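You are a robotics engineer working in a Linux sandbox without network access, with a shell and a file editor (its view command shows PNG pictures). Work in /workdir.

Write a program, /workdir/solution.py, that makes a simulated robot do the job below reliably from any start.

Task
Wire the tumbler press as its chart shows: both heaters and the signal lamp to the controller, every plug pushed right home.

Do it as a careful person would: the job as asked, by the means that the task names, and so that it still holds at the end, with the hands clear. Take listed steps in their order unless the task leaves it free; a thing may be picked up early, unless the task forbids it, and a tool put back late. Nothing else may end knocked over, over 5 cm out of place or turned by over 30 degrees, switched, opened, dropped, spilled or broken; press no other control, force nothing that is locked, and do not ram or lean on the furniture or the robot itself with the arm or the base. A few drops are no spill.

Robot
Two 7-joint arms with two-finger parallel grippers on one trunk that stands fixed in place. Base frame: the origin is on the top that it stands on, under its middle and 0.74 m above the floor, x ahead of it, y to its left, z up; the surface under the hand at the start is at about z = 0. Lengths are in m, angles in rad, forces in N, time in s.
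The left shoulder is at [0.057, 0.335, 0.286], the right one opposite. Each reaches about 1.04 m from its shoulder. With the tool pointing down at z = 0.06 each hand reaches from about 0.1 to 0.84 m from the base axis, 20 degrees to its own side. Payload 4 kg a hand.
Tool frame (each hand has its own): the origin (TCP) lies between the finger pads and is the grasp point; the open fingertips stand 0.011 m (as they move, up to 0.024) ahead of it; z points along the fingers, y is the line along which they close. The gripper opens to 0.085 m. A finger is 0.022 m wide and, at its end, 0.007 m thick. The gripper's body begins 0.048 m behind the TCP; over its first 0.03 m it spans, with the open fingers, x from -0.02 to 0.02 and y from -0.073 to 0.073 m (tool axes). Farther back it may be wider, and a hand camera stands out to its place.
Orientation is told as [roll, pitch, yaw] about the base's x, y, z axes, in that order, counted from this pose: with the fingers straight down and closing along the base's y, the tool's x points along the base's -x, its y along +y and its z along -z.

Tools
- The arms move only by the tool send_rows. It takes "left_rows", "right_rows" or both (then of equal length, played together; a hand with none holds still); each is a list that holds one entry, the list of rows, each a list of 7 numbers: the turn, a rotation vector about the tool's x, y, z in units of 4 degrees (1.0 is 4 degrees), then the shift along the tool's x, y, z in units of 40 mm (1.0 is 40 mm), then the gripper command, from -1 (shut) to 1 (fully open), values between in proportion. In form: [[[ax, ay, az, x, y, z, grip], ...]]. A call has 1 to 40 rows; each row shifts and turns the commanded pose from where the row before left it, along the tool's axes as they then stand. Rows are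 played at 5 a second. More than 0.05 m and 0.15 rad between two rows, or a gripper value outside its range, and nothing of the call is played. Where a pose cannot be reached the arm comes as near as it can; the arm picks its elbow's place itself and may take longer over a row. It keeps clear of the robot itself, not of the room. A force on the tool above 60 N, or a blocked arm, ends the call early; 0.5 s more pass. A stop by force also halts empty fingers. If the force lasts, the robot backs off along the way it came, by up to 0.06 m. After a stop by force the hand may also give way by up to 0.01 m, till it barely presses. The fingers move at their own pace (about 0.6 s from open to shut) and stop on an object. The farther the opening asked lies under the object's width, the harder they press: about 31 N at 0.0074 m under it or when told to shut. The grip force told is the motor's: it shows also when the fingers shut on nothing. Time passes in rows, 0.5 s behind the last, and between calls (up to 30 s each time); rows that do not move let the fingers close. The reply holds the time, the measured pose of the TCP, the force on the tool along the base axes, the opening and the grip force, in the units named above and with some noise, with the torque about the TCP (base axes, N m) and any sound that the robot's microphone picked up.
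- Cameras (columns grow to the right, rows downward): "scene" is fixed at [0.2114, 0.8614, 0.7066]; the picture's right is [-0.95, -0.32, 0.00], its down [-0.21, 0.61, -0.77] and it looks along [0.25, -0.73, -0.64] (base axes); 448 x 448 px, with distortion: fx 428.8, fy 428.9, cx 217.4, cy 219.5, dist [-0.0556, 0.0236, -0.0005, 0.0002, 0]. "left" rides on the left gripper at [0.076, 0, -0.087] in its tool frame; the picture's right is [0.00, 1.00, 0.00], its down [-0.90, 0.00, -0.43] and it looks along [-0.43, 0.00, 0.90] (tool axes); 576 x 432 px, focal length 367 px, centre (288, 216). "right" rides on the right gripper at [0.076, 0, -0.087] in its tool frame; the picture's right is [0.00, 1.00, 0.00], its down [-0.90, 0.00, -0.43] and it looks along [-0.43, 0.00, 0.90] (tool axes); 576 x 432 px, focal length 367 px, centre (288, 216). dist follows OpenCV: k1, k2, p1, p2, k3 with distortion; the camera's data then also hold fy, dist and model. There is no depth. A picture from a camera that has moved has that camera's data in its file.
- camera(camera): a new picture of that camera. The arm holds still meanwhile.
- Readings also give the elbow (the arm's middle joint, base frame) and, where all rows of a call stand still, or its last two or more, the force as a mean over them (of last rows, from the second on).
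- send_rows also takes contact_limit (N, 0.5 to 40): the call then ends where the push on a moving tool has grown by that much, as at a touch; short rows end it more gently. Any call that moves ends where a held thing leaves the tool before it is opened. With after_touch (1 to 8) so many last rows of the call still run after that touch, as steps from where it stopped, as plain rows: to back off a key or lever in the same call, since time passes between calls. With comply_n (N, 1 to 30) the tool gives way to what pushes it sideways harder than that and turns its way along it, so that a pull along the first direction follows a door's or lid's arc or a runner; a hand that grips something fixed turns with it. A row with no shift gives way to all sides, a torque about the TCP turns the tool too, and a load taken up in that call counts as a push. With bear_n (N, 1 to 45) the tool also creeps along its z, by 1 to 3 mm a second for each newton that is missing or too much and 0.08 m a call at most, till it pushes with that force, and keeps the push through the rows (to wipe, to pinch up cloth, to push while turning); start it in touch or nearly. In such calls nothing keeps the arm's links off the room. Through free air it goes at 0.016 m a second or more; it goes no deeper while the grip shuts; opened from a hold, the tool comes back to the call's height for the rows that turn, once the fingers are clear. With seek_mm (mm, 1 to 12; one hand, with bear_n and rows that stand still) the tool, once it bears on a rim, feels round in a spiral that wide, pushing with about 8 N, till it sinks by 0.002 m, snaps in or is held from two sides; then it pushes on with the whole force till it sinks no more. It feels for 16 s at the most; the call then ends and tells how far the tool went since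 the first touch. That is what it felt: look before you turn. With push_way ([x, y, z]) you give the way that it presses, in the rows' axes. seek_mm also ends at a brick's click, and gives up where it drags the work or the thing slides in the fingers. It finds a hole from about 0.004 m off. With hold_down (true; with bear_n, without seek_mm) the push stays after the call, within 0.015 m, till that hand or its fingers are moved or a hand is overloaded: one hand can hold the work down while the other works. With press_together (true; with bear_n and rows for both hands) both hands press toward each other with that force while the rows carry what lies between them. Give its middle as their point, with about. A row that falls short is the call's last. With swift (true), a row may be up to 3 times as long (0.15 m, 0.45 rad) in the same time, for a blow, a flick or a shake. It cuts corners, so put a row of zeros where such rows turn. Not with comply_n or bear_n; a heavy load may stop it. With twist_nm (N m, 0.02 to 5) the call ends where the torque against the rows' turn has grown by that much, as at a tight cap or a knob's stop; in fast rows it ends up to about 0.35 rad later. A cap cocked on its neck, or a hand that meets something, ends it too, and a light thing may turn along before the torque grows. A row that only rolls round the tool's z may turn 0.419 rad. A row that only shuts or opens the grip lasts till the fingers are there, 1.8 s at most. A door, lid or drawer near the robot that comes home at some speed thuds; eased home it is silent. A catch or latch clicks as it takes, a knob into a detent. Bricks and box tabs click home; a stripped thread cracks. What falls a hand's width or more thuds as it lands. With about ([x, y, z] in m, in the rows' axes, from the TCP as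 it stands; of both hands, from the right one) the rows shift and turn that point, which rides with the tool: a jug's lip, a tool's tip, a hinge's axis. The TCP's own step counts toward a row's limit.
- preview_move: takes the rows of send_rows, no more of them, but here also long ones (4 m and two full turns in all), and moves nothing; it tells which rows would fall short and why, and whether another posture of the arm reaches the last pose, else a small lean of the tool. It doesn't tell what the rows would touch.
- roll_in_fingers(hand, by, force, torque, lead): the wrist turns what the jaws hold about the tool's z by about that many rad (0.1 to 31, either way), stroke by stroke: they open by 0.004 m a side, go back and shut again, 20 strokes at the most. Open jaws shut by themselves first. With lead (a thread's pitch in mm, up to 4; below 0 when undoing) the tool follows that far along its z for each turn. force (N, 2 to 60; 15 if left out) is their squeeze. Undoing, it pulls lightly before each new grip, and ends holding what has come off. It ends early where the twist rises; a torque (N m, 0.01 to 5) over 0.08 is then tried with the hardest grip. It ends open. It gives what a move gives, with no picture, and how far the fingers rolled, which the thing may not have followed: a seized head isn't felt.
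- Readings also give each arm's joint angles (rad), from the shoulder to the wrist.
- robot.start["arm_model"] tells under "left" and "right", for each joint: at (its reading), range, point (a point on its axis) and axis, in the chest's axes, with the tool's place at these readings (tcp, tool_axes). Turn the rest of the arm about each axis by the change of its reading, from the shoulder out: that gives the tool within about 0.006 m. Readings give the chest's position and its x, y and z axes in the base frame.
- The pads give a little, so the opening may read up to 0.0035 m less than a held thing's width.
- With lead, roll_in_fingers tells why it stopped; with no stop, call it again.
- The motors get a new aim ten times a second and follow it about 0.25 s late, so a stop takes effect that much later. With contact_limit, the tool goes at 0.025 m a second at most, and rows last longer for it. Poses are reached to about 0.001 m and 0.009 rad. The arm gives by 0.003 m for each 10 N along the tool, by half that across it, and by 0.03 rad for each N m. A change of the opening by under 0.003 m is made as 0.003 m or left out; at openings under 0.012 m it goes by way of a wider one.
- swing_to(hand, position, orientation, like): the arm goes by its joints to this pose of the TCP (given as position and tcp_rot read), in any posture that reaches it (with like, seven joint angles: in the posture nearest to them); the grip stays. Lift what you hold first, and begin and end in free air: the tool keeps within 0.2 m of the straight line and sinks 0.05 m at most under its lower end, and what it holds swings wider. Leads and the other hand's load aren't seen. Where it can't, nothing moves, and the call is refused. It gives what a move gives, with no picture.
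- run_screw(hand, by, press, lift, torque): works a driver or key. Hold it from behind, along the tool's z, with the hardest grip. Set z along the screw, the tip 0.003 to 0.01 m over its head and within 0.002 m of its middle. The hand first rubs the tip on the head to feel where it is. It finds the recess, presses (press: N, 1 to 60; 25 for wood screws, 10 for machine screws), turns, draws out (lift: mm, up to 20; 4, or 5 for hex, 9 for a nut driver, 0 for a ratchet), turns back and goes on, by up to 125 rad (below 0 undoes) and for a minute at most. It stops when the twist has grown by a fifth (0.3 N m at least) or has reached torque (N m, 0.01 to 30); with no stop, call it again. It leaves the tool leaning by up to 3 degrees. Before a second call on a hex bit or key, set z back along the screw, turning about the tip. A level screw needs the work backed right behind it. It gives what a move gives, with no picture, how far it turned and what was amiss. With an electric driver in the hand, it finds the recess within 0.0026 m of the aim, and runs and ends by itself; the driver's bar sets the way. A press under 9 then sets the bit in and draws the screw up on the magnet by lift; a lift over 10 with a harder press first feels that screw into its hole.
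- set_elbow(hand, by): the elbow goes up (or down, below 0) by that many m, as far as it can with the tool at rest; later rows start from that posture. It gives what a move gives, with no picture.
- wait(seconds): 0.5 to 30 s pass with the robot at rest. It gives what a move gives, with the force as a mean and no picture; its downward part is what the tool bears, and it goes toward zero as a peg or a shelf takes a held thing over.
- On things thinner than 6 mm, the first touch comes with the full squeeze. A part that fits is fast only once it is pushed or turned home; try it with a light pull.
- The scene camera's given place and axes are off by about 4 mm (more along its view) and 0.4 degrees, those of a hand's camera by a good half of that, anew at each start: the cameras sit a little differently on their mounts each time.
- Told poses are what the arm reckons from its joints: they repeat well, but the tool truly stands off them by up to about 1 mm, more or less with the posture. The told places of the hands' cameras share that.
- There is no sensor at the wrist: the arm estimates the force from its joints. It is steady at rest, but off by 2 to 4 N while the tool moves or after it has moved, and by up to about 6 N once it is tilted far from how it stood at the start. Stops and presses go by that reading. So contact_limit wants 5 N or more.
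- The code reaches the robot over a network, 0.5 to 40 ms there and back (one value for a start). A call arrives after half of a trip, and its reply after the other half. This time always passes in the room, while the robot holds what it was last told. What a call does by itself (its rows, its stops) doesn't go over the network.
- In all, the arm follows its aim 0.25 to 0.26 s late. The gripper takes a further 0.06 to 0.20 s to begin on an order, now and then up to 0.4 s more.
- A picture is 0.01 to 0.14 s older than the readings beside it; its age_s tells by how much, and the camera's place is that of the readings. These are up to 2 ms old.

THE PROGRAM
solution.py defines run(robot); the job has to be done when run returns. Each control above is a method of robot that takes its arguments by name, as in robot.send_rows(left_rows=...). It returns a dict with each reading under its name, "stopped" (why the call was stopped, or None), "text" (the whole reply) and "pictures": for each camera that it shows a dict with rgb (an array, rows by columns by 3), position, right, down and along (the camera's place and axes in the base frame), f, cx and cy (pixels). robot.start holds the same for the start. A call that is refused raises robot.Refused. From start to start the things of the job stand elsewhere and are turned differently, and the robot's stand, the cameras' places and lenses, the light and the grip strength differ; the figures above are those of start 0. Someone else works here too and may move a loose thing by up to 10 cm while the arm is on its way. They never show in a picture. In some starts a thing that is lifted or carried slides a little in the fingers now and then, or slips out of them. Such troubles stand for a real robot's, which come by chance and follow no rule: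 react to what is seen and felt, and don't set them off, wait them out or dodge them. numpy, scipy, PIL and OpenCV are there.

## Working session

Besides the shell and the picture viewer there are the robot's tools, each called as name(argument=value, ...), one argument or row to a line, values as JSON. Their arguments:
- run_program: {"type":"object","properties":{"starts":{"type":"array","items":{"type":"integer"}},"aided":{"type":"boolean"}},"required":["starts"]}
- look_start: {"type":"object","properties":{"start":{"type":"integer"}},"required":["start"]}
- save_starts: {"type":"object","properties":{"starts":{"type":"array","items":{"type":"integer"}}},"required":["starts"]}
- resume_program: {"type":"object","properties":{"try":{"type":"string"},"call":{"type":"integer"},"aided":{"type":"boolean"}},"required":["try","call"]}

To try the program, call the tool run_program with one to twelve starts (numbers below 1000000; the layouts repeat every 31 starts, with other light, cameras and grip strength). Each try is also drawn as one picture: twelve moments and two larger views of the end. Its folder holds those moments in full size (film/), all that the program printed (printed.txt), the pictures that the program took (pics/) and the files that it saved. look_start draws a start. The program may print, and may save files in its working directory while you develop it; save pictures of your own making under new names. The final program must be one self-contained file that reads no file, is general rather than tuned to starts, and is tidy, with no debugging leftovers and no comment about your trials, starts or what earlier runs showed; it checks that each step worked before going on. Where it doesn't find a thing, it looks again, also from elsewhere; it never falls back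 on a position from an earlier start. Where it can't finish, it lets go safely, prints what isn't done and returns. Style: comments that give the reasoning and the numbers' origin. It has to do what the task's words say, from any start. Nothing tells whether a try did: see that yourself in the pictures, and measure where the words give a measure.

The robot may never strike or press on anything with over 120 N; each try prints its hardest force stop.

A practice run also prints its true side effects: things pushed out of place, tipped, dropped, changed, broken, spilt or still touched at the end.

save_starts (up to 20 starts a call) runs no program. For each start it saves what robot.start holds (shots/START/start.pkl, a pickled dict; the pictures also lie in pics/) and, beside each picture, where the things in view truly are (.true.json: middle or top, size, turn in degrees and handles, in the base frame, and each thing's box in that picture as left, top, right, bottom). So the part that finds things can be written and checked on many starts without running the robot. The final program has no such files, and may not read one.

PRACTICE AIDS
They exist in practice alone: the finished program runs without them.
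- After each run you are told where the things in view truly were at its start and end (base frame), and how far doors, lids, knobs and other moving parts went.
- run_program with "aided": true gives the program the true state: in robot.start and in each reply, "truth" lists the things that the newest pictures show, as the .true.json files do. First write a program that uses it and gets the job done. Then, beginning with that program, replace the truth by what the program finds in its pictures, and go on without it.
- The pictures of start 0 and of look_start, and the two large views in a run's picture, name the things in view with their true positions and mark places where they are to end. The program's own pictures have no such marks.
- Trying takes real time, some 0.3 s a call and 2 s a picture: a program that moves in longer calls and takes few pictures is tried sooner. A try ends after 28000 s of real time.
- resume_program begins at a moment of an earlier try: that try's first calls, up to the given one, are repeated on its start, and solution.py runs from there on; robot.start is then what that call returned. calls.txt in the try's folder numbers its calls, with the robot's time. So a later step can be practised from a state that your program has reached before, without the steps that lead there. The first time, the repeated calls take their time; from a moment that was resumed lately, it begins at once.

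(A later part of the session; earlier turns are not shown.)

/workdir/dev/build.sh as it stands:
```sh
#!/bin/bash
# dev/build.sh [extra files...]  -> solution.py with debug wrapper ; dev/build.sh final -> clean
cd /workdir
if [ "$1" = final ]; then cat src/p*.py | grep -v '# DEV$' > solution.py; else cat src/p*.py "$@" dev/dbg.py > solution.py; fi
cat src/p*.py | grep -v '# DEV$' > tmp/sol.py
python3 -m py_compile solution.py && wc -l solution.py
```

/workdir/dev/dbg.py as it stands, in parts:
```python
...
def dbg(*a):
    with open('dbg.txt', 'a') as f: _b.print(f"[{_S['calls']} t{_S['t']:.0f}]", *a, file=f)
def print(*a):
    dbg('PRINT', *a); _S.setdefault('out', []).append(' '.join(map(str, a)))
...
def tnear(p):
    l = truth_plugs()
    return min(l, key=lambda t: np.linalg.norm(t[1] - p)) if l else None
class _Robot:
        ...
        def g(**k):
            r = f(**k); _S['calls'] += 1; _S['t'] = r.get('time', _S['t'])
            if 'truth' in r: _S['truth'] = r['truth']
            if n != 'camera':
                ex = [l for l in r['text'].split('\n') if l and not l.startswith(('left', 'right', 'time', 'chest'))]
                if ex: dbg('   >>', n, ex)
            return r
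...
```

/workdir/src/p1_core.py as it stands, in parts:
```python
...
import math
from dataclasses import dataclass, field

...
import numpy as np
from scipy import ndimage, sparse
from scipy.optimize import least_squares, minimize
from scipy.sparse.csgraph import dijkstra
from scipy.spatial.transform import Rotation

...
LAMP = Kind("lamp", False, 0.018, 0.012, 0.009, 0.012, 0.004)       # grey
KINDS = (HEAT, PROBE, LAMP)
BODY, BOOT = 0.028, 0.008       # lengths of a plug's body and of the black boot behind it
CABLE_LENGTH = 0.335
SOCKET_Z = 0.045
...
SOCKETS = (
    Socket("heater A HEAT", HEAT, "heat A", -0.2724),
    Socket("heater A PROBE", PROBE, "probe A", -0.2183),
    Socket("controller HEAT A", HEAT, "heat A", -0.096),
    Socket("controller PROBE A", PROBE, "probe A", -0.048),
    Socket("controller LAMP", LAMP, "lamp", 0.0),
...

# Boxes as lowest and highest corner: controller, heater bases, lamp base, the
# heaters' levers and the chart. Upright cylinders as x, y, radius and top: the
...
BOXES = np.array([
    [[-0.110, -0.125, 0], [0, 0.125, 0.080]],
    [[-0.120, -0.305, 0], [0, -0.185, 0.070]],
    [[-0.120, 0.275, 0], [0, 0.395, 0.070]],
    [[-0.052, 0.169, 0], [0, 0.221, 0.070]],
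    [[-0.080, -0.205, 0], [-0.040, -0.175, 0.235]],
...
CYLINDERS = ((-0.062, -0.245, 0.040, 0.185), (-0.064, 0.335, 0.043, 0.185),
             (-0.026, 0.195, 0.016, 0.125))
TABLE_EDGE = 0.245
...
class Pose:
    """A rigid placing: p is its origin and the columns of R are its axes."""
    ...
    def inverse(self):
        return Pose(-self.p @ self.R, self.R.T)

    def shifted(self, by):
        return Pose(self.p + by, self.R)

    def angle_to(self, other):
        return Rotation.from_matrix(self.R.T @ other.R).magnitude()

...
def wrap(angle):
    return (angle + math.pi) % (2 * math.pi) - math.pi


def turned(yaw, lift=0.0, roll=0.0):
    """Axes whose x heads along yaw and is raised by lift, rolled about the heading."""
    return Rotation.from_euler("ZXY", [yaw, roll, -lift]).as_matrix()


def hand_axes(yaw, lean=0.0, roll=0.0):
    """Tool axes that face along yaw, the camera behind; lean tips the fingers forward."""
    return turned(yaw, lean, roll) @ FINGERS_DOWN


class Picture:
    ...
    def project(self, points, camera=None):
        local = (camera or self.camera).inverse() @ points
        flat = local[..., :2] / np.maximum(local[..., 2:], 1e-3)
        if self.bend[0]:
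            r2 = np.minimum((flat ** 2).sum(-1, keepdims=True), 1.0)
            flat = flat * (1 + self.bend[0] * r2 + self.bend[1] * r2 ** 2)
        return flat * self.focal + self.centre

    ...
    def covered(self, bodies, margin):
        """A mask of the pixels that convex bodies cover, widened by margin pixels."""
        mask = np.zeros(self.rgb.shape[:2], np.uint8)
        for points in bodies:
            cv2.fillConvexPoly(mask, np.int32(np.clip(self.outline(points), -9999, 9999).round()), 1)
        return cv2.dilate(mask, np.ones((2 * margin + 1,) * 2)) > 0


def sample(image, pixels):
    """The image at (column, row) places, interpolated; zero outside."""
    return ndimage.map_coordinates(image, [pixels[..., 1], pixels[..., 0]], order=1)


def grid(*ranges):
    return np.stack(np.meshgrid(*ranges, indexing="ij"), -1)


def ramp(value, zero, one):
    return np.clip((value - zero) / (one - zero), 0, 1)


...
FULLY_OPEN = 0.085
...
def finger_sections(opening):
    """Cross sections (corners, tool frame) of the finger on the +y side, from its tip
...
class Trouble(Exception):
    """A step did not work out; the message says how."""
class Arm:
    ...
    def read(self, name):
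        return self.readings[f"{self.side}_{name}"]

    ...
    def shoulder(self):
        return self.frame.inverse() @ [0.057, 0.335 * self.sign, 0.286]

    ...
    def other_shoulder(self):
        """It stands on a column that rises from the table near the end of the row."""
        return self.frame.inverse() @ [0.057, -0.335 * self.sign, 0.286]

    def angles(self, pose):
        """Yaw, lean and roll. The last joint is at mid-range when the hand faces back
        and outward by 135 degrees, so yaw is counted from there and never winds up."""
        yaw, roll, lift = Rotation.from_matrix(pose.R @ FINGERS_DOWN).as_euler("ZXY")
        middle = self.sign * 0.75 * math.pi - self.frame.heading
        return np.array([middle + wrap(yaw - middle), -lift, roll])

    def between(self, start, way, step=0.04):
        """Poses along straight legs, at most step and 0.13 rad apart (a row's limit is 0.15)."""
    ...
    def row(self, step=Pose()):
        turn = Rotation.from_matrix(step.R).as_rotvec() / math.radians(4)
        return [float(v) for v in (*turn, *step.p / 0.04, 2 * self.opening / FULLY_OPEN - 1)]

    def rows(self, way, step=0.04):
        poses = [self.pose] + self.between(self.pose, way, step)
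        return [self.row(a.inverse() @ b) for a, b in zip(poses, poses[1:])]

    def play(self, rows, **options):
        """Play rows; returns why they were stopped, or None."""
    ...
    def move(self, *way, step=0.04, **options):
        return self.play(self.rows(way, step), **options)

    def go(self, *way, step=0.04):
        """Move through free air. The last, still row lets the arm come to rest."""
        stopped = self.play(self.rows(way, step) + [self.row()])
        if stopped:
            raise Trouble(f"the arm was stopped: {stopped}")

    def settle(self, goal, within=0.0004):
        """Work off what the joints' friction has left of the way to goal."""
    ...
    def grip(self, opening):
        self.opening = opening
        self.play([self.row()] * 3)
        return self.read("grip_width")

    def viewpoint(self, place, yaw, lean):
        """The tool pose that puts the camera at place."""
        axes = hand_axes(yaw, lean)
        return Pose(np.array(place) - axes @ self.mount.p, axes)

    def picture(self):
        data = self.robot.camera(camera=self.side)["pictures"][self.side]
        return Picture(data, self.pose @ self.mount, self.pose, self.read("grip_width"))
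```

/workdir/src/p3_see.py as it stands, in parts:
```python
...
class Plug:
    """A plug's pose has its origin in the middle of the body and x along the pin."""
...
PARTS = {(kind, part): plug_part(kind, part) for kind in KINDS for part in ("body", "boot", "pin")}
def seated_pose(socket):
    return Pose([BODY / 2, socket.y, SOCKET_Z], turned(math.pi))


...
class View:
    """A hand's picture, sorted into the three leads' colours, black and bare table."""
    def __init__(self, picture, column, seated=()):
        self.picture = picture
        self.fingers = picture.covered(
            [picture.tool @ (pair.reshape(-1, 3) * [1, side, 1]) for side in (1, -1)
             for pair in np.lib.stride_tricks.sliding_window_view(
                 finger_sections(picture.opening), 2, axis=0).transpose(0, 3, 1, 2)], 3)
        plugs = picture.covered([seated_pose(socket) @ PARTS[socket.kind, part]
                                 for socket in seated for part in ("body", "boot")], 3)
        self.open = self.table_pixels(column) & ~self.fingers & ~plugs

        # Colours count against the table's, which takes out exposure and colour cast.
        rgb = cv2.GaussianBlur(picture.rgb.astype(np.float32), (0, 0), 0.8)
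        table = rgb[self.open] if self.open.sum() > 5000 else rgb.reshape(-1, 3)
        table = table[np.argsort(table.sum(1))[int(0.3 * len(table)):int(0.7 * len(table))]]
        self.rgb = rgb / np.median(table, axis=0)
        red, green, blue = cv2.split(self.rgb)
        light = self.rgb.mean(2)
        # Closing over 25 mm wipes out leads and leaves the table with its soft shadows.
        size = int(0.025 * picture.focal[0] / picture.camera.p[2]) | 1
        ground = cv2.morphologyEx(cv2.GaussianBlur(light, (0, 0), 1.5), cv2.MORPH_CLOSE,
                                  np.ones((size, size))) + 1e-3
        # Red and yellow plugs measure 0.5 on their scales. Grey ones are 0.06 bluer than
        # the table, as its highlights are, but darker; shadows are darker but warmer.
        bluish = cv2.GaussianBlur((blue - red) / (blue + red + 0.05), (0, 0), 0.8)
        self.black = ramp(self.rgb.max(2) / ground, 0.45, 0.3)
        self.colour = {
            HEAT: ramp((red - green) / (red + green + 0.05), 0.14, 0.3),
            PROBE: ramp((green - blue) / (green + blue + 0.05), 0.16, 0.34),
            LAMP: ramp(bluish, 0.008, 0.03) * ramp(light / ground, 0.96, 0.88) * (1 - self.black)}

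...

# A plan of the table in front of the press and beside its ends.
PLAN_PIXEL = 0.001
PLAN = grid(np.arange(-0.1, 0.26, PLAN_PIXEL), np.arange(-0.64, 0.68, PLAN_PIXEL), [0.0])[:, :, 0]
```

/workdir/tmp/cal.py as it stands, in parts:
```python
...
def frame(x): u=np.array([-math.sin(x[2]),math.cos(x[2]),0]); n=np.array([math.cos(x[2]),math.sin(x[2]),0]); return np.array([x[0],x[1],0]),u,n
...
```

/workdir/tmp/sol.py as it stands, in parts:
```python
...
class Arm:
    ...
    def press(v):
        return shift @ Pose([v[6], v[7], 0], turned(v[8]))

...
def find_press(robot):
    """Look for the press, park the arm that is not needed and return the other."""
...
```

View /workdir/tmp/m.png

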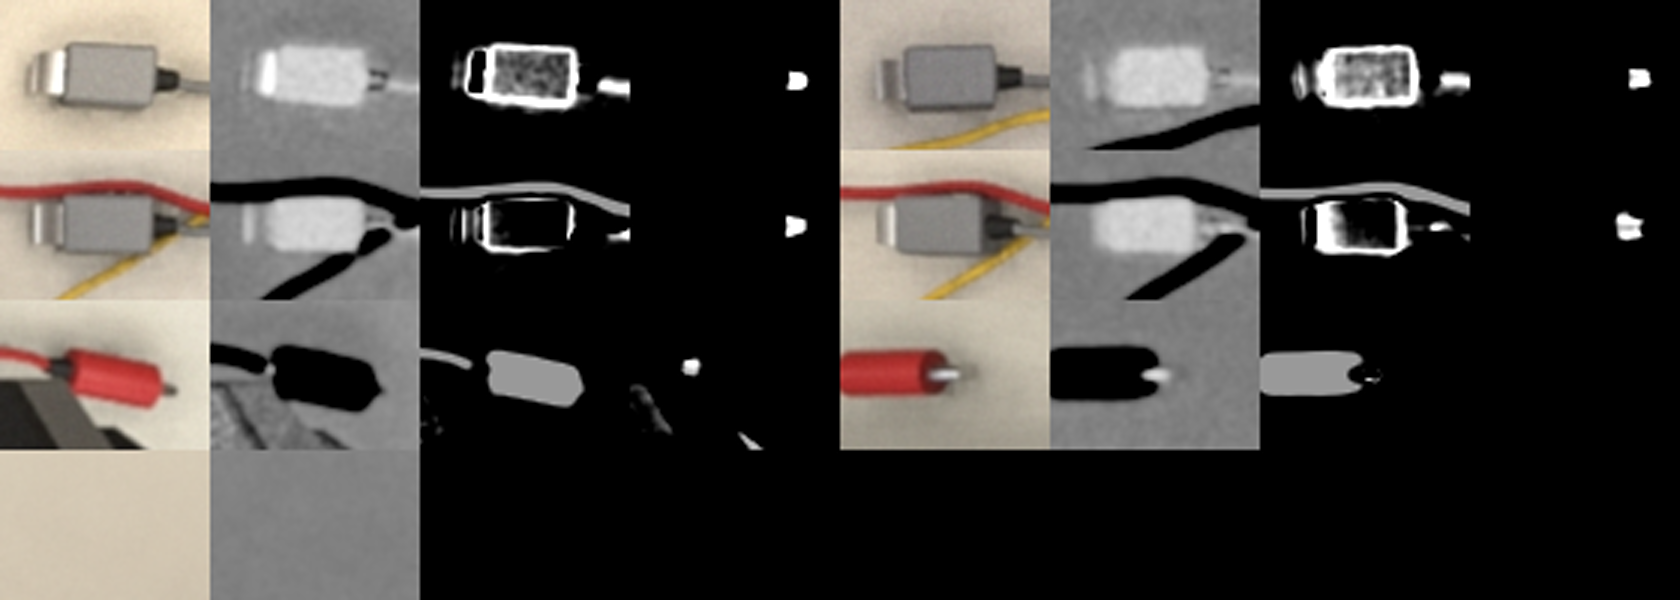

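```bash
cd /workdir && python3 - <<'E'
s=open('src/p3_see.py').read()
s=s.replace("# Closing over 25 mm","# Closing over 50 mm").replace("size = int(0.025 *","size = int(0.05 *")
s=s.replace("self.black = ramp(self.rgb.max(2) / ground, 0.45, 0.3)","self.black = ramp(self.rgb.max(2) / ground, 0.5, 0.33)")
s=s.replace("""LAMP: ramp(bluish, 0.008, 0.03) * ramp(light / ground, 0.96, 0.88) * (1 - self.black)}""","""LAMP: (ramp(bluish, 0.008, 0.03) * ramp(light / ground, 0.96, 0.88)
                   * ramp(light / ground, 0.25, 0.35))}""")
s=s.replace('''

# A plan of the table in front''','''
    def cables(self, plugs):
        """In plan: how high cables lie, and where this view tells."""
        pixels = self.picture.project(PLAN + 0.003 * Z)
        height = np.zeros(PLAN.shape[:2])
        for kind in KINDS:
            # Pins and boots pass for grey, so all plugs are left out of the grey map.
            parts = [plug.pose @ PARTS[plug.kind, part] for plug in plugs
                     for part in (("body",) if plug.kind is kind else ())
                     + (("boot", "pin") if kind is LAMP else ())]
            cable = self.colour[kind] * ~self.picture.covered(parts, 2)
            height = np.maximum(height, kind.cable * (sample(cable, pixels) > 0.6))
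        return height, sample(self.open.astype(np.float32), pixels) > 0.99


# A plan of the table in front''')
s+='''

def on_plan(image, points):
    cells = (np.asarray(points)[..., 1::-1] - PLAN[0, 0, 1::-1]) / PLAN_PIXEL
    return sample(image, cells.round())
'''
open('src/p3_see.py','w').write(s)
s=open('src/p1_core.py').read()
s=s.replace("from scipy import ndimage, sparse\nfrom scipy.optimize import least_squares, minimize\nfrom scipy.sparse.csgraph import dijkstra\n","from scipy import ndimage\nfrom scipy.optimize import least_squares, linear_sum_assignment, minimize\n").replace("from dataclasses import dataclass, field","from collections import Counter\nfrom dataclasses import dataclass\nfrom functools import lru_cache")
s=s.replace('''# Boxes as lowest''','''

def partner(socket):
    """The socket at the other end of the same lead."""
    return next(other for other in SOCKETS if other.lead == socket.lead and other is not socket)


# Boxes as lowest''').replace(")\n\n\n\ndef partner",")\n\n\ndef partner")
open('src/p1_core.py','w').write(s)
E
cat > src/p4_plan.py <<'E'


# ---------------------------------------------------------------------------
# Where the hand has room
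# ---------------------------------------------------------------------------

@lru_cache(maxsize=None)
def hand_points(opening):
    """Points on the hand's outside, a few millimetres apart along the fingers (tool frame)."""
    sections = finger_sections(opening)
    finger = np.concatenate([np.linspace(a, b, 5) for a, b in zip(sections, sections[1:])])
    finger = np.concatenate([finger, (finger[:, :2] + finger[:, 2:]) / 2], 1).reshape(-1, 3)
    wrist = [(radius * math.cos(a), radius * math.sin(a), z) for a in np.arange(12) * math.pi / 6
             for z, radius in ((-0.085, 0.04), (-0.115, 0.04), (-0.15, 0.047), (-0.2, 0.047),
                               (-0.25, 0.047), (-0.31, 0.055))]
    # The box at the gripper's front, the camera behind it and the wrist's vision module.
    boxes = (((-0.056, -0.017, -0.115), (-0.03, 0.017, -0.073)),
             ((0.07, -0.025, -0.115), (0.105, 0.025, -0.075)),
             ((0.04, -0.047, -0.16), (0.085, 0.047, -0.125)))
    fittings = [grid(*np.linspace(low, high, 3).T).reshape(-1, 3) for low, high in boxes]
    return np.concatenate([finger, finger * [1, -1, 1], wrist, *fittings])


class Room:
    """Tells whether the arm can hold a pose without touching the press or seated plugs."""

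    def __init__(self, arm, seated):
        self.arm, self.shoulder = arm, arm.shoulder
        # A seated plug counts with its boot and the first, stiff bit of cable.
        plugs = [[[0, s.y - s.kind.width / 2, SOCKET_Z - 0.008],
                  [BODY + BOOT + 0.008, s.y + s.kind.width / 2, SOCKET_Z + 0.008]] for s in seated]
        self.boxes = np.concatenate([BOXES, np.reshape(plugs, (-1, 2, 3))])
        self.cylinders = np.array([*CYLINDERS, (*arm.other_shoulder[:2], 0.056, 0.4)])

    def clearance(self, points):
        points = points[:, None]
        outside = np.maximum(np.maximum(self.boxes[:, 0] - points, points - self.boxes[:, 1]), 0)
        radial = np.linalg.norm(points[..., :2] - self.cylinders[:, :2], axis=-1) - self.cylinders[:, 2]
        above = points[..., 2] - self.cylinders[:, 3]
        return min(np.linalg.norm(outside, axis=-1).min(),
                   np.hypot(np.maximum(radial, 0), np.maximum(above, 0)).min())

    def reaches(self, tool):
        """The wrist, 0.31 behind the TCP, gets 0.735 from the shoulder with the elbow
        straight. The last joint turns 2.45 either way in the postures used here."""
        middle = self.arm.sign * 0.75 * math.pi - self.arm.frame.heading
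        return (np.linalg.norm(tool @ [0, 0, -0.31] - self.shoulder) < 0.715
                and abs(self.arm.angles(tool)[0] - middle) < 2.4)

    def free(self, tool, opening, margin=0.004):
        return self.clearance(tool @ hand_points(round(opening, 3))) > margin

    def allows(self, tool, opening, margin=0.004):
        return self.reaches(tool) and self.free(tool, opening, margin)

    def route(self, goal, level):
        """A way to goal with the TCP no lower than level in between: the first that keeps
        clear, of ways that lead ever farther out from the press and higher."""
        start = self.arm.pose
        opening = max(self.arm.opening, self.arm.read("grip_width"))
        for out, up in ((-1, 0), (0.08, 0), (0.11, 0), (0.14, 0), (0.14, 0.06), (0.14, 0.15), (0.14, 0.3)):
            ends = [Pose([*pose.p[:2], max(pose.p[2], level + up)], pose.R) for pose in (start, goal)]
            middle = [Pose(np.maximum(pose.p, [out, -1, 0]), pose.R) for pose in ends]
            way = [ends[0], *middle, ends[1], goal]
            way = [b for a, b in zip([start] + way, way)
                   if b is goal or np.linalg.norm(a.p - b.p) > 0.002 or a.angle_to(b) > 0.01]
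            if all(self.free(pose, opening, 0.01 if min(np.linalg.norm(pose.p[:2] - end.p[:2])
                                                        for end in ends) > 0.025 else 0.001)
                   for pose in self.arm.between(start, way, 0.015)):
                return way
        raise Trouble("there is no free way for the hand")


# ---------------------------------------------------------------------------
# Ways to take a plug, and poses to push it in or lay it down
# ---------------------------------------------------------------------------

SIDE_PLAY = 0.009       # the jaws' opening beyond the plug's width
END_OPENING = 0.039
HOVER = 0.035
STAGE = 0.075           # a held plug is checked this far before its seat, over the table


@dataclass
class Grip:
    """How to take a plug: tool is the hand's pose in the plug's frame.

    A plug is pushed in held by its sides. One that lies too near the press for that,
    or among cables, is first pinched by its end faces and laid down in a clear place.
    """
    by_ends: bool
    tool: Pose
    opening: float
    cost: float


def held_pose(ahead, down, lean):
    """The pose, in the tool frame, of a plug that the pads hold by its sides."""
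    return Pose([-ahead, 0, down], hand_axes(0, lean).T)


def fingertips_at(kind, place, lowest, axes, opening):
    """The tool pose with the middle between the fingertips over place and the lowest
    corner of a tip at the height lowest over the table (plug frame)."""
    corners = finger_sections(opening)[0]
    drop = (np.concatenate([corners, corners * [1, -1, 1]]) @ axes.T)[:, 2].min()
    middle = axes @ [0, 0, corners[0, 2]]
    return Pose([place[0] - middle[0], place[1] - middle[1], lowest - kind.height / 2 - drop], axes)


def patch(along, across):
    """Points, 1 mm apart, of a rectangle and its mirror image on the plug's other side."""
    one = grid(np.arange(*along, 0.001), np.arange(*across, 0.001), [0.0]).reshape(-1, 3)
    return np.concatenate([one, one * [1, -1, 1]])


def seat(room, socket, held):
    """The tool pose with the held plug right home, or None if the arm cannot do it.
    A round plug may be rolled, which brings the wrist nearer to the shoulder."""
    opening = socket.kind.width + SIDE_PLAY
    for roll in (0, 0.17, -0.17, 0.35, -0.35, 0.5, -0.5) if socket.kind.round else (0,):
        tool = seated_pose(socket) @ Pose(R=turned(0, 0, roll)) @ held.inverse()
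        if (room.allows(tool, opening, 0.002) and room.reaches(tool.shifted(STAGE * X))
                and (tool @ hand_points(round(opening, 3)))[:, 2].min() > 0.015):
            return tool
    return None


def side_grip(room, clutter, socket, plug):
    """The best grip on the plug's sides from which it can be pushed in, or None."""
    kind = plug.kind
    opening = kind.width + SIDE_PLAY
    swept = on_plan(clutter, plug.pose @ patch((-0.014, 0.0105), (kind.width / 2, opening / 2 + 0.009)))
    over = on_plan(clutter, plug.pose @ patch((-0.013, 0.0135), (0, kind.width / 2 - 0.001)))
    lowest, cost = 0.0013, 6 * min((over > 0).mean() / 0.08, 1)
    if (swept > 0).sum() > 6:
        # The tips can stay above a cable if they still get under the plug's widest line.
        beside = np.sort(swept)[-5]
        if beside + 0.0007 < (kind.height / 2 - 0.0015 if kind.round else 0.007):
            lowest, cost = beside + 0.0007, cost + 2
        else:
            cost += 6 if beside < 0.006 else 12
    # Upright fingers hold best; a lean clears the heaters and, like a roll, adds reach.
    rolls = (0, 0.12, -0.12) if kind.round and lowest < 0.002 else (0,)
    ways = itertools.product((0.1, 0.2, 0.29, 0.38, 0.47, 0.56), rolls)
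    for lean, roll in sorted(ways, key=lambda way: way[0] + 2 * abs(way[1])):
        axes = hand_axes(0, lean, roll)
        # The pads end 5 mm short of the body's front, so that they stay off the press.
        tool = fingertips_at(kind, (-0.002, 0), lowest - 0.004 * abs(roll), axes, opening)
        pose = plug.pose @ tool
        if (room.allows(pose, opening) and room.allows(pose.shifted(HOVER * Z), opening)
                and seat(room, socket, as_gripped(tool.inverse()))):
            return Grip(False, tool, opening, cost + 8 * abs(roll) + 4 * max(lean - 0.3, 0))
    return None


def as_gripped(plug_in_tool):
    """Closing pads centre a plug and turn it parallel to themselves."""
    (x, _, z), axis = plug_in_tool.p, plug_in_tool.R[:, 0]
    return held_pose(-x, z, math.atan2(axis[2], -axis[0]))


def end_grip(room, clutter, plug):
    """The best grip on the plug's end faces, just over its pin and its boot, or None."""
    kind = plug.kind
    over = on_plan(clutter, plug.pose @ patch((-0.013, 0.0135), (0, kind.width / 2 - 0.001)))
    under_tips = on_plan(clutter, plug.pose @ patch((-0.028, 0.028), (0, 0.012)))
    cost = 4 + 4 * min((over > 0).mean() / 0.08, 1) + 8 * ((under_tips > 0.006).sum() > 6)
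    ways = itertools.product((1, -1), (0.1, 0.22, 0.34, 0.46, 0.58, -0.1, -0.3, -0.45),
                             (0, 0.005, -0.005))
    for side, lean, aside in sorted(ways, key=lambda way: abs(way[1] - 0.05) + 60 * abs(way[2])
                                    + 0.2 * way[0] * -plug.pose.R[1, 0]):
        axes = hand_axes(side * math.pi / 2, lean)
        tool = fingertips_at(kind, (0, aside), kind.height / 2 + 0.001 - 0.011 * abs(lean), axes, END_OPENING)
        pose = plug.pose @ tool
        if room.allows(pose, END_OPENING, 0.002) and room.allows(pose.shifted(HOVER * Z), END_OPENING, 0.002):
            return Grip(True, tool, END_OPENING, cost)
    return None


def landing(room, clutter, socket, now, held, opening, tethered):
    """A clear place near now (the plug's pose) from which a side grip works: the tool's
    pose with the plug lying there, or None."""
    kind = socket.kind
    crowd = cv2.GaussianBlur(cv2.dilate(np.float32(clutter > 0), np.ones((5, 5))), (0, 0), 11)
    places = grid(np.arange(0.07, TABLE_EDGE - 0.04, 0.008), np.arange(-0.14, 0.141, 0.008) + now.p[1],
                  [kind.height / 2]).reshape(-1, 3)
    cost = (3 * on_plan(crowd, places) + 2 * np.linalg.norm((places - now.p)[:, :2], axis=1)
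            + abs(places[:, 1] - socket.y))
    if tethered:
        anchor = seated_pose(partner(socket)) @ [-BODY / 2 - BOOT, 0, 0]
        cost[np.linalg.norm(places - anchor, axis=1) > CABLE_LENGTH - 0.025] = np.inf
    # Turn the plug as little as possible, toward the press, so that its cable stays calm.
    to_press = wrap(math.pi - now.heading)
    headings = [now.heading + math.copysign(turn, to_press) for turn in (0, 0.4, 0.8, 1.2, 1.7)]
    for i in np.argsort(cost)[:250]:
        for heading in headings if np.isfinite(cost[i]) else ():
            plug = Plug(kind, Pose(places[i], turned(heading)))
            tool = plug.pose @ held.inverse()
            if (room.allows(tool, opening, 0.008) and room.allows(tool.shifted(HOVER * Z), opening)
                    and room.allows(plug.pose.shifted(-0.008 * X) @ Pose([-0.005, 0, 0.02], hand_axes(0, 0.2)),
                                    kind.width + SIDE_PLAY)
                    and side_grip(room, clutter, socket, plug)):
                return tool
    return None
E
cat > src/p6_job.py <<'E'


# ---------------------------------------------------------------------------
# The job
# ---------------------------------------------------------------------------

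# Survey views as the camera's place and lean. The first four cover the table in front
# of the press; the others look again from elsewhere for a plug that is missing.
SURVEY = (((0.11, -0.3, 0.35), -0.3), ((0.11, -0.08, 0.35), -0.3),
          ((0.11, 0.14, 0.35), -0.3), ((0.11, 0.36, 0.35), -0.3))
SECOND_LOOKS = (((0.2, -0.36, 0.33), -0.05), ((0.2, -0.19, 0.28), 0.0), ((0.2, 0.03, 0.28), 0.0),
                ((0.2, 0.25, 0.28), 0.0), ((0.2, 0.45, 0.33), -0.05))


class Job:
    """What is known of the plugs, and the steps that bring them into their sockets."""

    def __init__(self, arm):
        self.arm = arm
        self.seated = set()
        self.loose = {}
        self.cables = np.zeros(PLAN.shape[:2])
        self.failures = Counter()
        # Leads of one colour are alike, so a plug is known by where it was last. At first
        # each lead lies stretched out before its two sockets, its pins pointing outward.
        self.last_seen = {}
        for socket in SOCKETS:
            side = np.sign(socket.y - partner(socket).y)
            self.last_seen[socket] = Pose([0.12, socket.y + 0.1 * side, 0], turned(side * math.pi / 2))

    @property
    def room(self):
        return Room(self.arm, self.seated)

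    def travel(self, goal, level=0.11, step=0.04):
        """At this level the fingertips pass over seated plugs and their cables."""
        self.arm.go(*self.room.route(goal, level), step=step)

    def view(self):
        return View(self.arm.picture(), self.arm.other_shoulder, self.seated)

    # ----- looking

    def survey(self):
        """Find the loose plugs and the cables, and tell which plug is for which socket."""
        self.arm.opening = FULLY_OPEN
        self.cables[:] = 0
        slant = np.full(self.cables.shape, np.inf)
        sightings = []
        for views in (SURVEY, SECOND_LOOKS):
            for place, lean in sorted(views, key=lambda view: view[0][1], reverse=self.arm.pose.p[1] > 0.03):
                tool = self.arm.viewpoint(place, math.pi, lean)
                if not self.room.allows(tool, FULLY_OPEN, 0.02):
                    dbg("view skipped", place)  # DEV
                    continue
                self.travel(tool)
                view = self.view()
                plugs = [plug for kind in KINDS for plug in view.plugs(kind)]
                sightings += [(plug.fit - 0.6 * np.linalg.norm((plug.pose.p - place)[:2]), plug)
                              for plug in plugs]
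                # The steepest view of a place tells best where cables lie over it.
                height, told = view.cables(plugs)
                aside = np.linalg.norm((PLAN - place)[..., :2], axis=-1) / place[2]
                better = told & (aside < slant)
                self.cables[better], slant[better] = height[better], aside[better]
            self.name_plugs(sightings)
            if len(self.loose) + len(self.seated) == len(SOCKETS):
                break

    def name_plugs(self, sightings):
        """Keep the best sighting of each plug and match the plugs to the free sockets."""
        plugs = []
        for _, plug in sorted(sightings, key=lambda sighting: -sighting[0]):
            if all(other.kind is not plug.kind or np.linalg.norm(other.pose.p - plug.pose.p) > 0.014
                   for other in plugs):
                plugs.append(plug)
        self.loose = {}
        for kind in KINDS:
            sockets = [s for s in SOCKETS if s.kind is kind and s not in self.seated]
            found = [plug for plug in plugs if plug.kind is kind]
            # Being turned right round weighs as much as lying 0.3 m away, a poor fit half that.
            cost = np.array([[np.linalg.norm(plug.pose.p - self.last_seen[s].p)
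                              + 0.1 * abs(wrap(plug.pose.heading - self.last_seen[s].heading))
                              + 0.6 * max(0.7 - plug.fit, 0) for plug in found] for s in sockets])
            for i, j in zip(*linear_sum_assignment(cost.reshape(len(sockets), len(found)))):
                self.loose[sockets[i]] = found[j]
        self.last_seen.update({socket: plug.pose for socket, plug in self.loose.items()})
        dbg_plugs(self, plugs)  # DEV

    def clutter(self, socket):
        """In plan, the height of all that lies about, except the plug for this socket."""
        height = self.cables.copy()
        for other, plug in self.loose.items():
            for part in ("body", "boot", "pin") if other is not socket else ():
                points = plug.pose @ PARTS[plug.kind, part]
                cells = (points[:, 1::-1] - PLAN[0, 0, 1::-1]) / PLAN_PIXEL
                cv2.fillConvexPoly(height, cv2.convexHull(np.int32(cells.round())), points[:, 2].max())
        return height

    # ----- choosing

    def best_grip(self, socket, room):
        """The cheaper of the two grips; one that has failed on this plug costs more."""
        clutter, plug = self.clutter(socket), self.loose[socket]
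        grips = [grip for grip in (side_grip(room, clutter, socket, plug), end_grip(room, clutter, plug))
                 if grip]
        for grip in grips:
            grip.cost += 2.5 * self.failures[socket, grip.by_ends]
        return min(grips, key=lambda grip: grip.cost, default=None)

    def choose(self):
        """The next socket and the grip on its plug, or None.

        Seated plugs and their hanging cables get in the way of what still lies before
        the sockets. So plugs near the press come first and those beyond its ends last,
        and no plug is seated that would put another out of the hand's reach.
        """
        grips = {socket: self.best_grip(socket, self.room) for socket in self.loose}
        grips = {socket: grip for socket, grip in grips.items() if grip}
        options = []
        for socket, grip in grips.items():
            x, y, _ = self.loose[socket].pose.p
            cost = grip.cost + 12 * x + 8 * ramp(abs(y - 0.03), 0.05, 0.35)
            if not grip.by_ends:
                then = Room(self.arm, self.seated | {socket})
                near = [other for other in grips if other is not socket
                        and np.linalg.norm(self.loose[other].pose.p - [0.02, socket.y, 0]) < 0.13]
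                cost += sum(20 for other in near if not self.best_grip(other, then))
            options.append((cost, socket, grip))
        dbg("options", [(s.name[-7:] if s.name[0] == "c" else s.name[-7:] + "*", "E" if g.by_ends else "S", round(g.cost, 1), round(c, 1)) for c, s, g in sorted(options, key=lambda o: o[0])], "none:", [s.name for s in self.loose if s not in grips])  # DEV
        return min(options, key=lambda option: option[0])[1:] if options else None

    # ----- handling

    def pick_up(self, socket, grip):
        """Take the plug and lift it; returns its pose in the tool frame."""
        arm, plug = self.arm, self.loose[socket]
        arm.opening = grip.opening
        self.travel((plug.pose @ grip.tool).shifted(HOVER * Z))
        # A last look from close by: it is sharper, and someone may have moved the lead.
        plug = min(self.view().plugs(plug.kind), default=None,
                   key=lambda seen: np.linalg.norm(seen.pose.p - plug.pose.p))
        if (plug is None or np.linalg.norm(plug.pose.p - self.loose[socket].pose.p) > 0.009
                or plug.pose.angle_to(self.loose[socket].pose) > 0.35):
            raise Trouble("the plug is not where it was seen")
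        tool = plug.pose @ grip.tool
        dbg("hover", plug.pose.p, round(math.degrees(plug.pose.heading)), round(plug.fit, 2), tnear(plug.pose.p), "angles", arm.angles(tool))  # DEV
        if not self.room.free(tool, grip.opening, 0.0005):
            raise Trouble("there is no room for the hand")
        arm.go(tool.shifted(0.022 * Z))
        arm.settle(tool.shifted(0.022 * Z), 0.0007)
        arm.move(tool, step=0.005, contact_limit=6)
        short = arm.pose.p[2] - tool.p[2]
        dbg("down", (arm.pose.p - tool.p) * 1000, arm.force)  # DEV
        if short > (0.005 if grip.by_ends else 0.0035):
            raise Trouble("a finger has come down on something")
        width = arm.grip(0)
        dbg("width", width, arm.read("finger_force"))  # DEV
        if abs(width - (BODY if grip.by_ends else plug.kind.width)) > 0.0012:
            raise Trouble(f"the fingers closed to {width * 1000:.1f} mm")
        held = arm.pose.inverse() @ plug.pose
        held = held.shifted(-held.p[1] * Y) if grip.by_ends else as_gripped(held)
        _S["extra"] = dict(kind=plug.kind.name, held=(held.p, held.R), ends=grip.by_ends)  # DEV
        self.holding = held
        self.carry(arm.pose.shifted(0.04 * Z), level=0)
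        return held

    def carry(self, goal, level):
        """Move with a plug in the fingers, and check that it is still there."""
        arm = self.arm
        width = arm.read("grip_width")
        stopped = arm.play(arm.rows(self.room.route(goal, level), 0.025) + [arm.row()])
        if stopped or arm.read("grip_width") < width - 0.003:
            raise Trouble(f"carrying ended early: {stopped or 'the plug has slipped out'}")

    def lay_down(self, socket, held, opening):
        """Put the held plug on the table in a clear place and let go of it."""
        arm = self.arm
        tool = landing(self.room, self.clutter(socket), socket, arm.pose @ held, held, opening,
                       partner(socket) in self.seated)
        if tool is None:
            raise Trouble("there is no clear place for the plug")
        dbg("landing", (tool @ held).p, round(math.degrees((tool @ held).heading)))  # DEV
        self.carry(tool.shifted(0.015 * Z), level=tool.p[2] + 0.035)
        arm.move(tool.shifted(-0.001 * Z), step=0.004, contact_limit=5)
        self.last_seen[socket] = arm.pose @ held
        self.release(opening)

    def release(self, opening):
        self.arm.grip(opening)
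        self.holding = None
        self.arm.go(self.arm.pose.shifted(0.035 * Z), step=0.015)

    def push(self, distance, limit):
        """Push toward the press until the force has grown by limit; True at a snap.

        The arm gives 0.7 mm for each newton this way, so the aim runs ahead of the hand.
        Unless a stop has done so, it is taken back, lest the hand spring on when it opens.
        """
        arm, start = self.arm, self.arm.pose
        stopped = arm.move(start.shifted(-distance * X), step=0.002, contact_limit=limit)
        snapped = "snap" in arm.readings["text"]
        lead = distance - (start.p[0] - arm.pose.p[0])
        dbg("push", limit, "went", round((start.p[0] - arm.pose.p[0]) * 1000, 1), bool(stopped), snapped, arm.force)  # DEV
        if not stopped and lead > 0.002:
            arm.move(arm.pose.shifted((lead - 0.001) * X), step=0.004)
        return snapped

    def plug_in(self, socket, held):
        """Bring the held plug before its socket, find the hole and push it right home."""
        arm, kind = self.arm, socket.kind
        tool = seat(self.room, socket, held)
        self.arm.picture()  # DEV
        dbg("lifted", (arm.pose @ held).p, tnear((arm.pose @ held).p))  # DEV
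        self.carry(tool.shifted(STAGE * X + 0.005 * Z), level=tool.p[2] + 0.022)
        self.arm.picture()  # DEV
        dbg("staged", (arm.pose @ held @ [(kind.pin - BOOT) / 2, 0, 0]), tnear((arm.pose @ held).p))  # DEV
        for rise in (0, -0.003, 0.003, -0.006, 0.006):
            before = tool.shifted([kind.pin + 0.004, 0, rise])
            self.carry(before, level=0)
            arm.settle(before)
            snapped = self.push(0.012, 5)
            touch = arm.pose.p[0]
            snapped = snapped or self.push(kind.pin + 0.008, 12)
            if snapped or touch - arm.pose.p[0] > 0.0015:
                break
        else:
            raise Trouble("the pin did not find its hole")
        snapped |= self.push(arm.pose.p[0] - tool.p[0] + 0.018, 21)
        snapped = snapped or self.push(arm.pose.p[0] - tool.p[0] + 0.025, 32)
        dbg("home", (arm.pose.p - tool.p) * 1000, snapped)  # DEV
        if not snapped:
            raise Trouble("the plug did not snap home")
        self.seated.add(socket)
        self.release(kind.width + SIDE_PLAY)

    def recover(self, socket, grip):
        """After trouble: lay down what the fingers hold, and get the hand up and clear."""
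        arm = self.arm
        if self.holding and arm.read("grip_width") > 0.006:
            try:
                if arm.pose.p[2] > 0.045:
                    arm.go(arm.pose.shifted(0.025 * X), step=0.005)
                return self.lay_down(socket, self.holding, grip.opening)
            except Trouble as trouble:
                print(f"{socket.name}: {trouble}")
        if self.holding:
            self.last_seen[socket] = arm.pose @ self.holding
        self.release(grip.opening)

    def work(self):
        for _ in range(30):
            self.survey()
            choice = self.choose()
            if choice is None:
                return
            socket, grip = choice
            dbg("=====", socket.name, "ends" if grip.by_ends else "sides", round(grip.cost, 1))  # DEV
            self.holding = None
            try:
                held = self.pick_up(socket, grip)
                if grip.by_ends:
                    self.lay_down(socket, held, grip.opening)
                    self.failures[socket, True] += 0.6
                else:
                    self.plug_in(socket, held)
            except Trouble as trouble:
                print(f"{socket.name}: {trouble}")
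                self.failures[socket, grip.by_ends] += 1
                self.recover(socket, grip)


def run(robot):
    job = Job(find_press(robot))
    job.work()
    missing = [socket.name for socket in SOCKETS if socket not in job.seated]
    print("Not done: " + ", ".join(missing) if missing else "All ten plugs are home.")
E
cat >> dev/dbg.py <<'E'
def dbg_plugs(job, plugs):
    out = []
    for s, p in job.loose.items():
        t = tnear(p.pose.p)
        out.append(f"{s.lead[0]}{s.lead[-1]}{'+' if s.y > partner(s).y else '-'}({p.pose.p[0]*1000:.0f},{p.pose.p[1]*1000:.0f},{math.degrees(p.pose.heading):.0f}|{p.fit:.2f})")
    extra = [f"{p.kind.name}({p.pose.p[0]*1000:.0f},{p.pose.p[1]*1000:.0f}|{p.fit:.2f})" for p in plugs if p not in job.loose.values()]
    dbg('plugs', ' '.join(out), 'EXTRA ' + ' '.join(extra) if extra else '', 'MISSING ' + str([s.name for s in SOCKETS if s not in job.loose and s not in job.seated]) if len(job.loose) + len(job.seated) < 10 else '')
E
dev/build.sh
```

```text
1237 solution.py
```

run_program(
  starts=[0],
  aided=true,
)

```text
start 0: the program ran to its end; ended at 605 s after 405 calls; force stops 0; side effects: none; picture: runs/012_start0/film.png
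truly, at the start (base frame, m): heater lead middle [0.637, -0.141, 0.004]; heater plug middle [0.796, -0.239, 0.008], turned -122.0 degrees; heater plug middle [0.479, -0.042, 0.008], turned 58.0 degrees; probe lead middle [0.652, -0.025, 0.003]; probe plug middle [0.773, -0.169, 0.006], turned -140.0 degrees; probe plug middle [0.532, 0.122, 0.007], turned 40.0 degrees; lamp lead middle [0.517, 0.133, 0.003]; lamp plug middle [0.658, 0.011, 0.006], turned -128.0 degrees; lamp plug middle [0.38, 0.259, 0.006], turned 47.0 degrees; heater lead middle [0.341, 0.187, 0.005]; heater plug middle [0.424, 0.02, 0.008], turned -155.0 degrees; heater plug middle [0.258, 0.354, 0.008], turned 25.0 degrees; probe lead middle [0.279, 0.27, 0.004]; probe plug middle [0.335, 0.099, 0.006], turned -178.0 degrees; probe plug middle [0.18, 0.43, 0.006], turned 34.0 degrees
truly, at the end (base frame, m): heater lead middle [0.597, -0.106, 0.025]; heater plug middle [0.605, -0.239, 0.045], turned 136.0 degrees; heater plug middle [0.48, -0.115, 0.045], turned 135.0 degrees; probe lead middle [0.548, -0.064, 0.027]; probe plug middle [0.565, -0.203, 0.045], turned 135.0 degrees; probe plug middle [0.449, -0.078, 0.045], turned 137.0 degrees; lamp lead middle [0.418, 0.062, 0.025]; lamp plug middle [0.455, -0.007, 0.018], turned 139.0 degrees; lamp plug middle [0.275, 0.091, 0.045], turned 134.0 degrees; heater lead middle [0.34, 0.123, 0.029]; heater plug middle [0.378, -0.013, 0.045], turned 135.0 degrees; heater plug middle [0.195, 0.171, 0.045], turned 135.0 degrees; probe lead middle [0.303, 0.161, 0.028]; probe plug middle [0.343, 0.019, 0.045], turned 135.0 degrees; probe plug middle [0.156, 0.208, 0.045], turned 135.0 degrees
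heater A PROBE: the plug did not snap home
controller PROBE A: the plug is not where it was seen
controller PROBE A: the plug is not where it was seen
Not done: controller PROBE A, controller LAMP | calls 405 t 604.5 cpu 66
```

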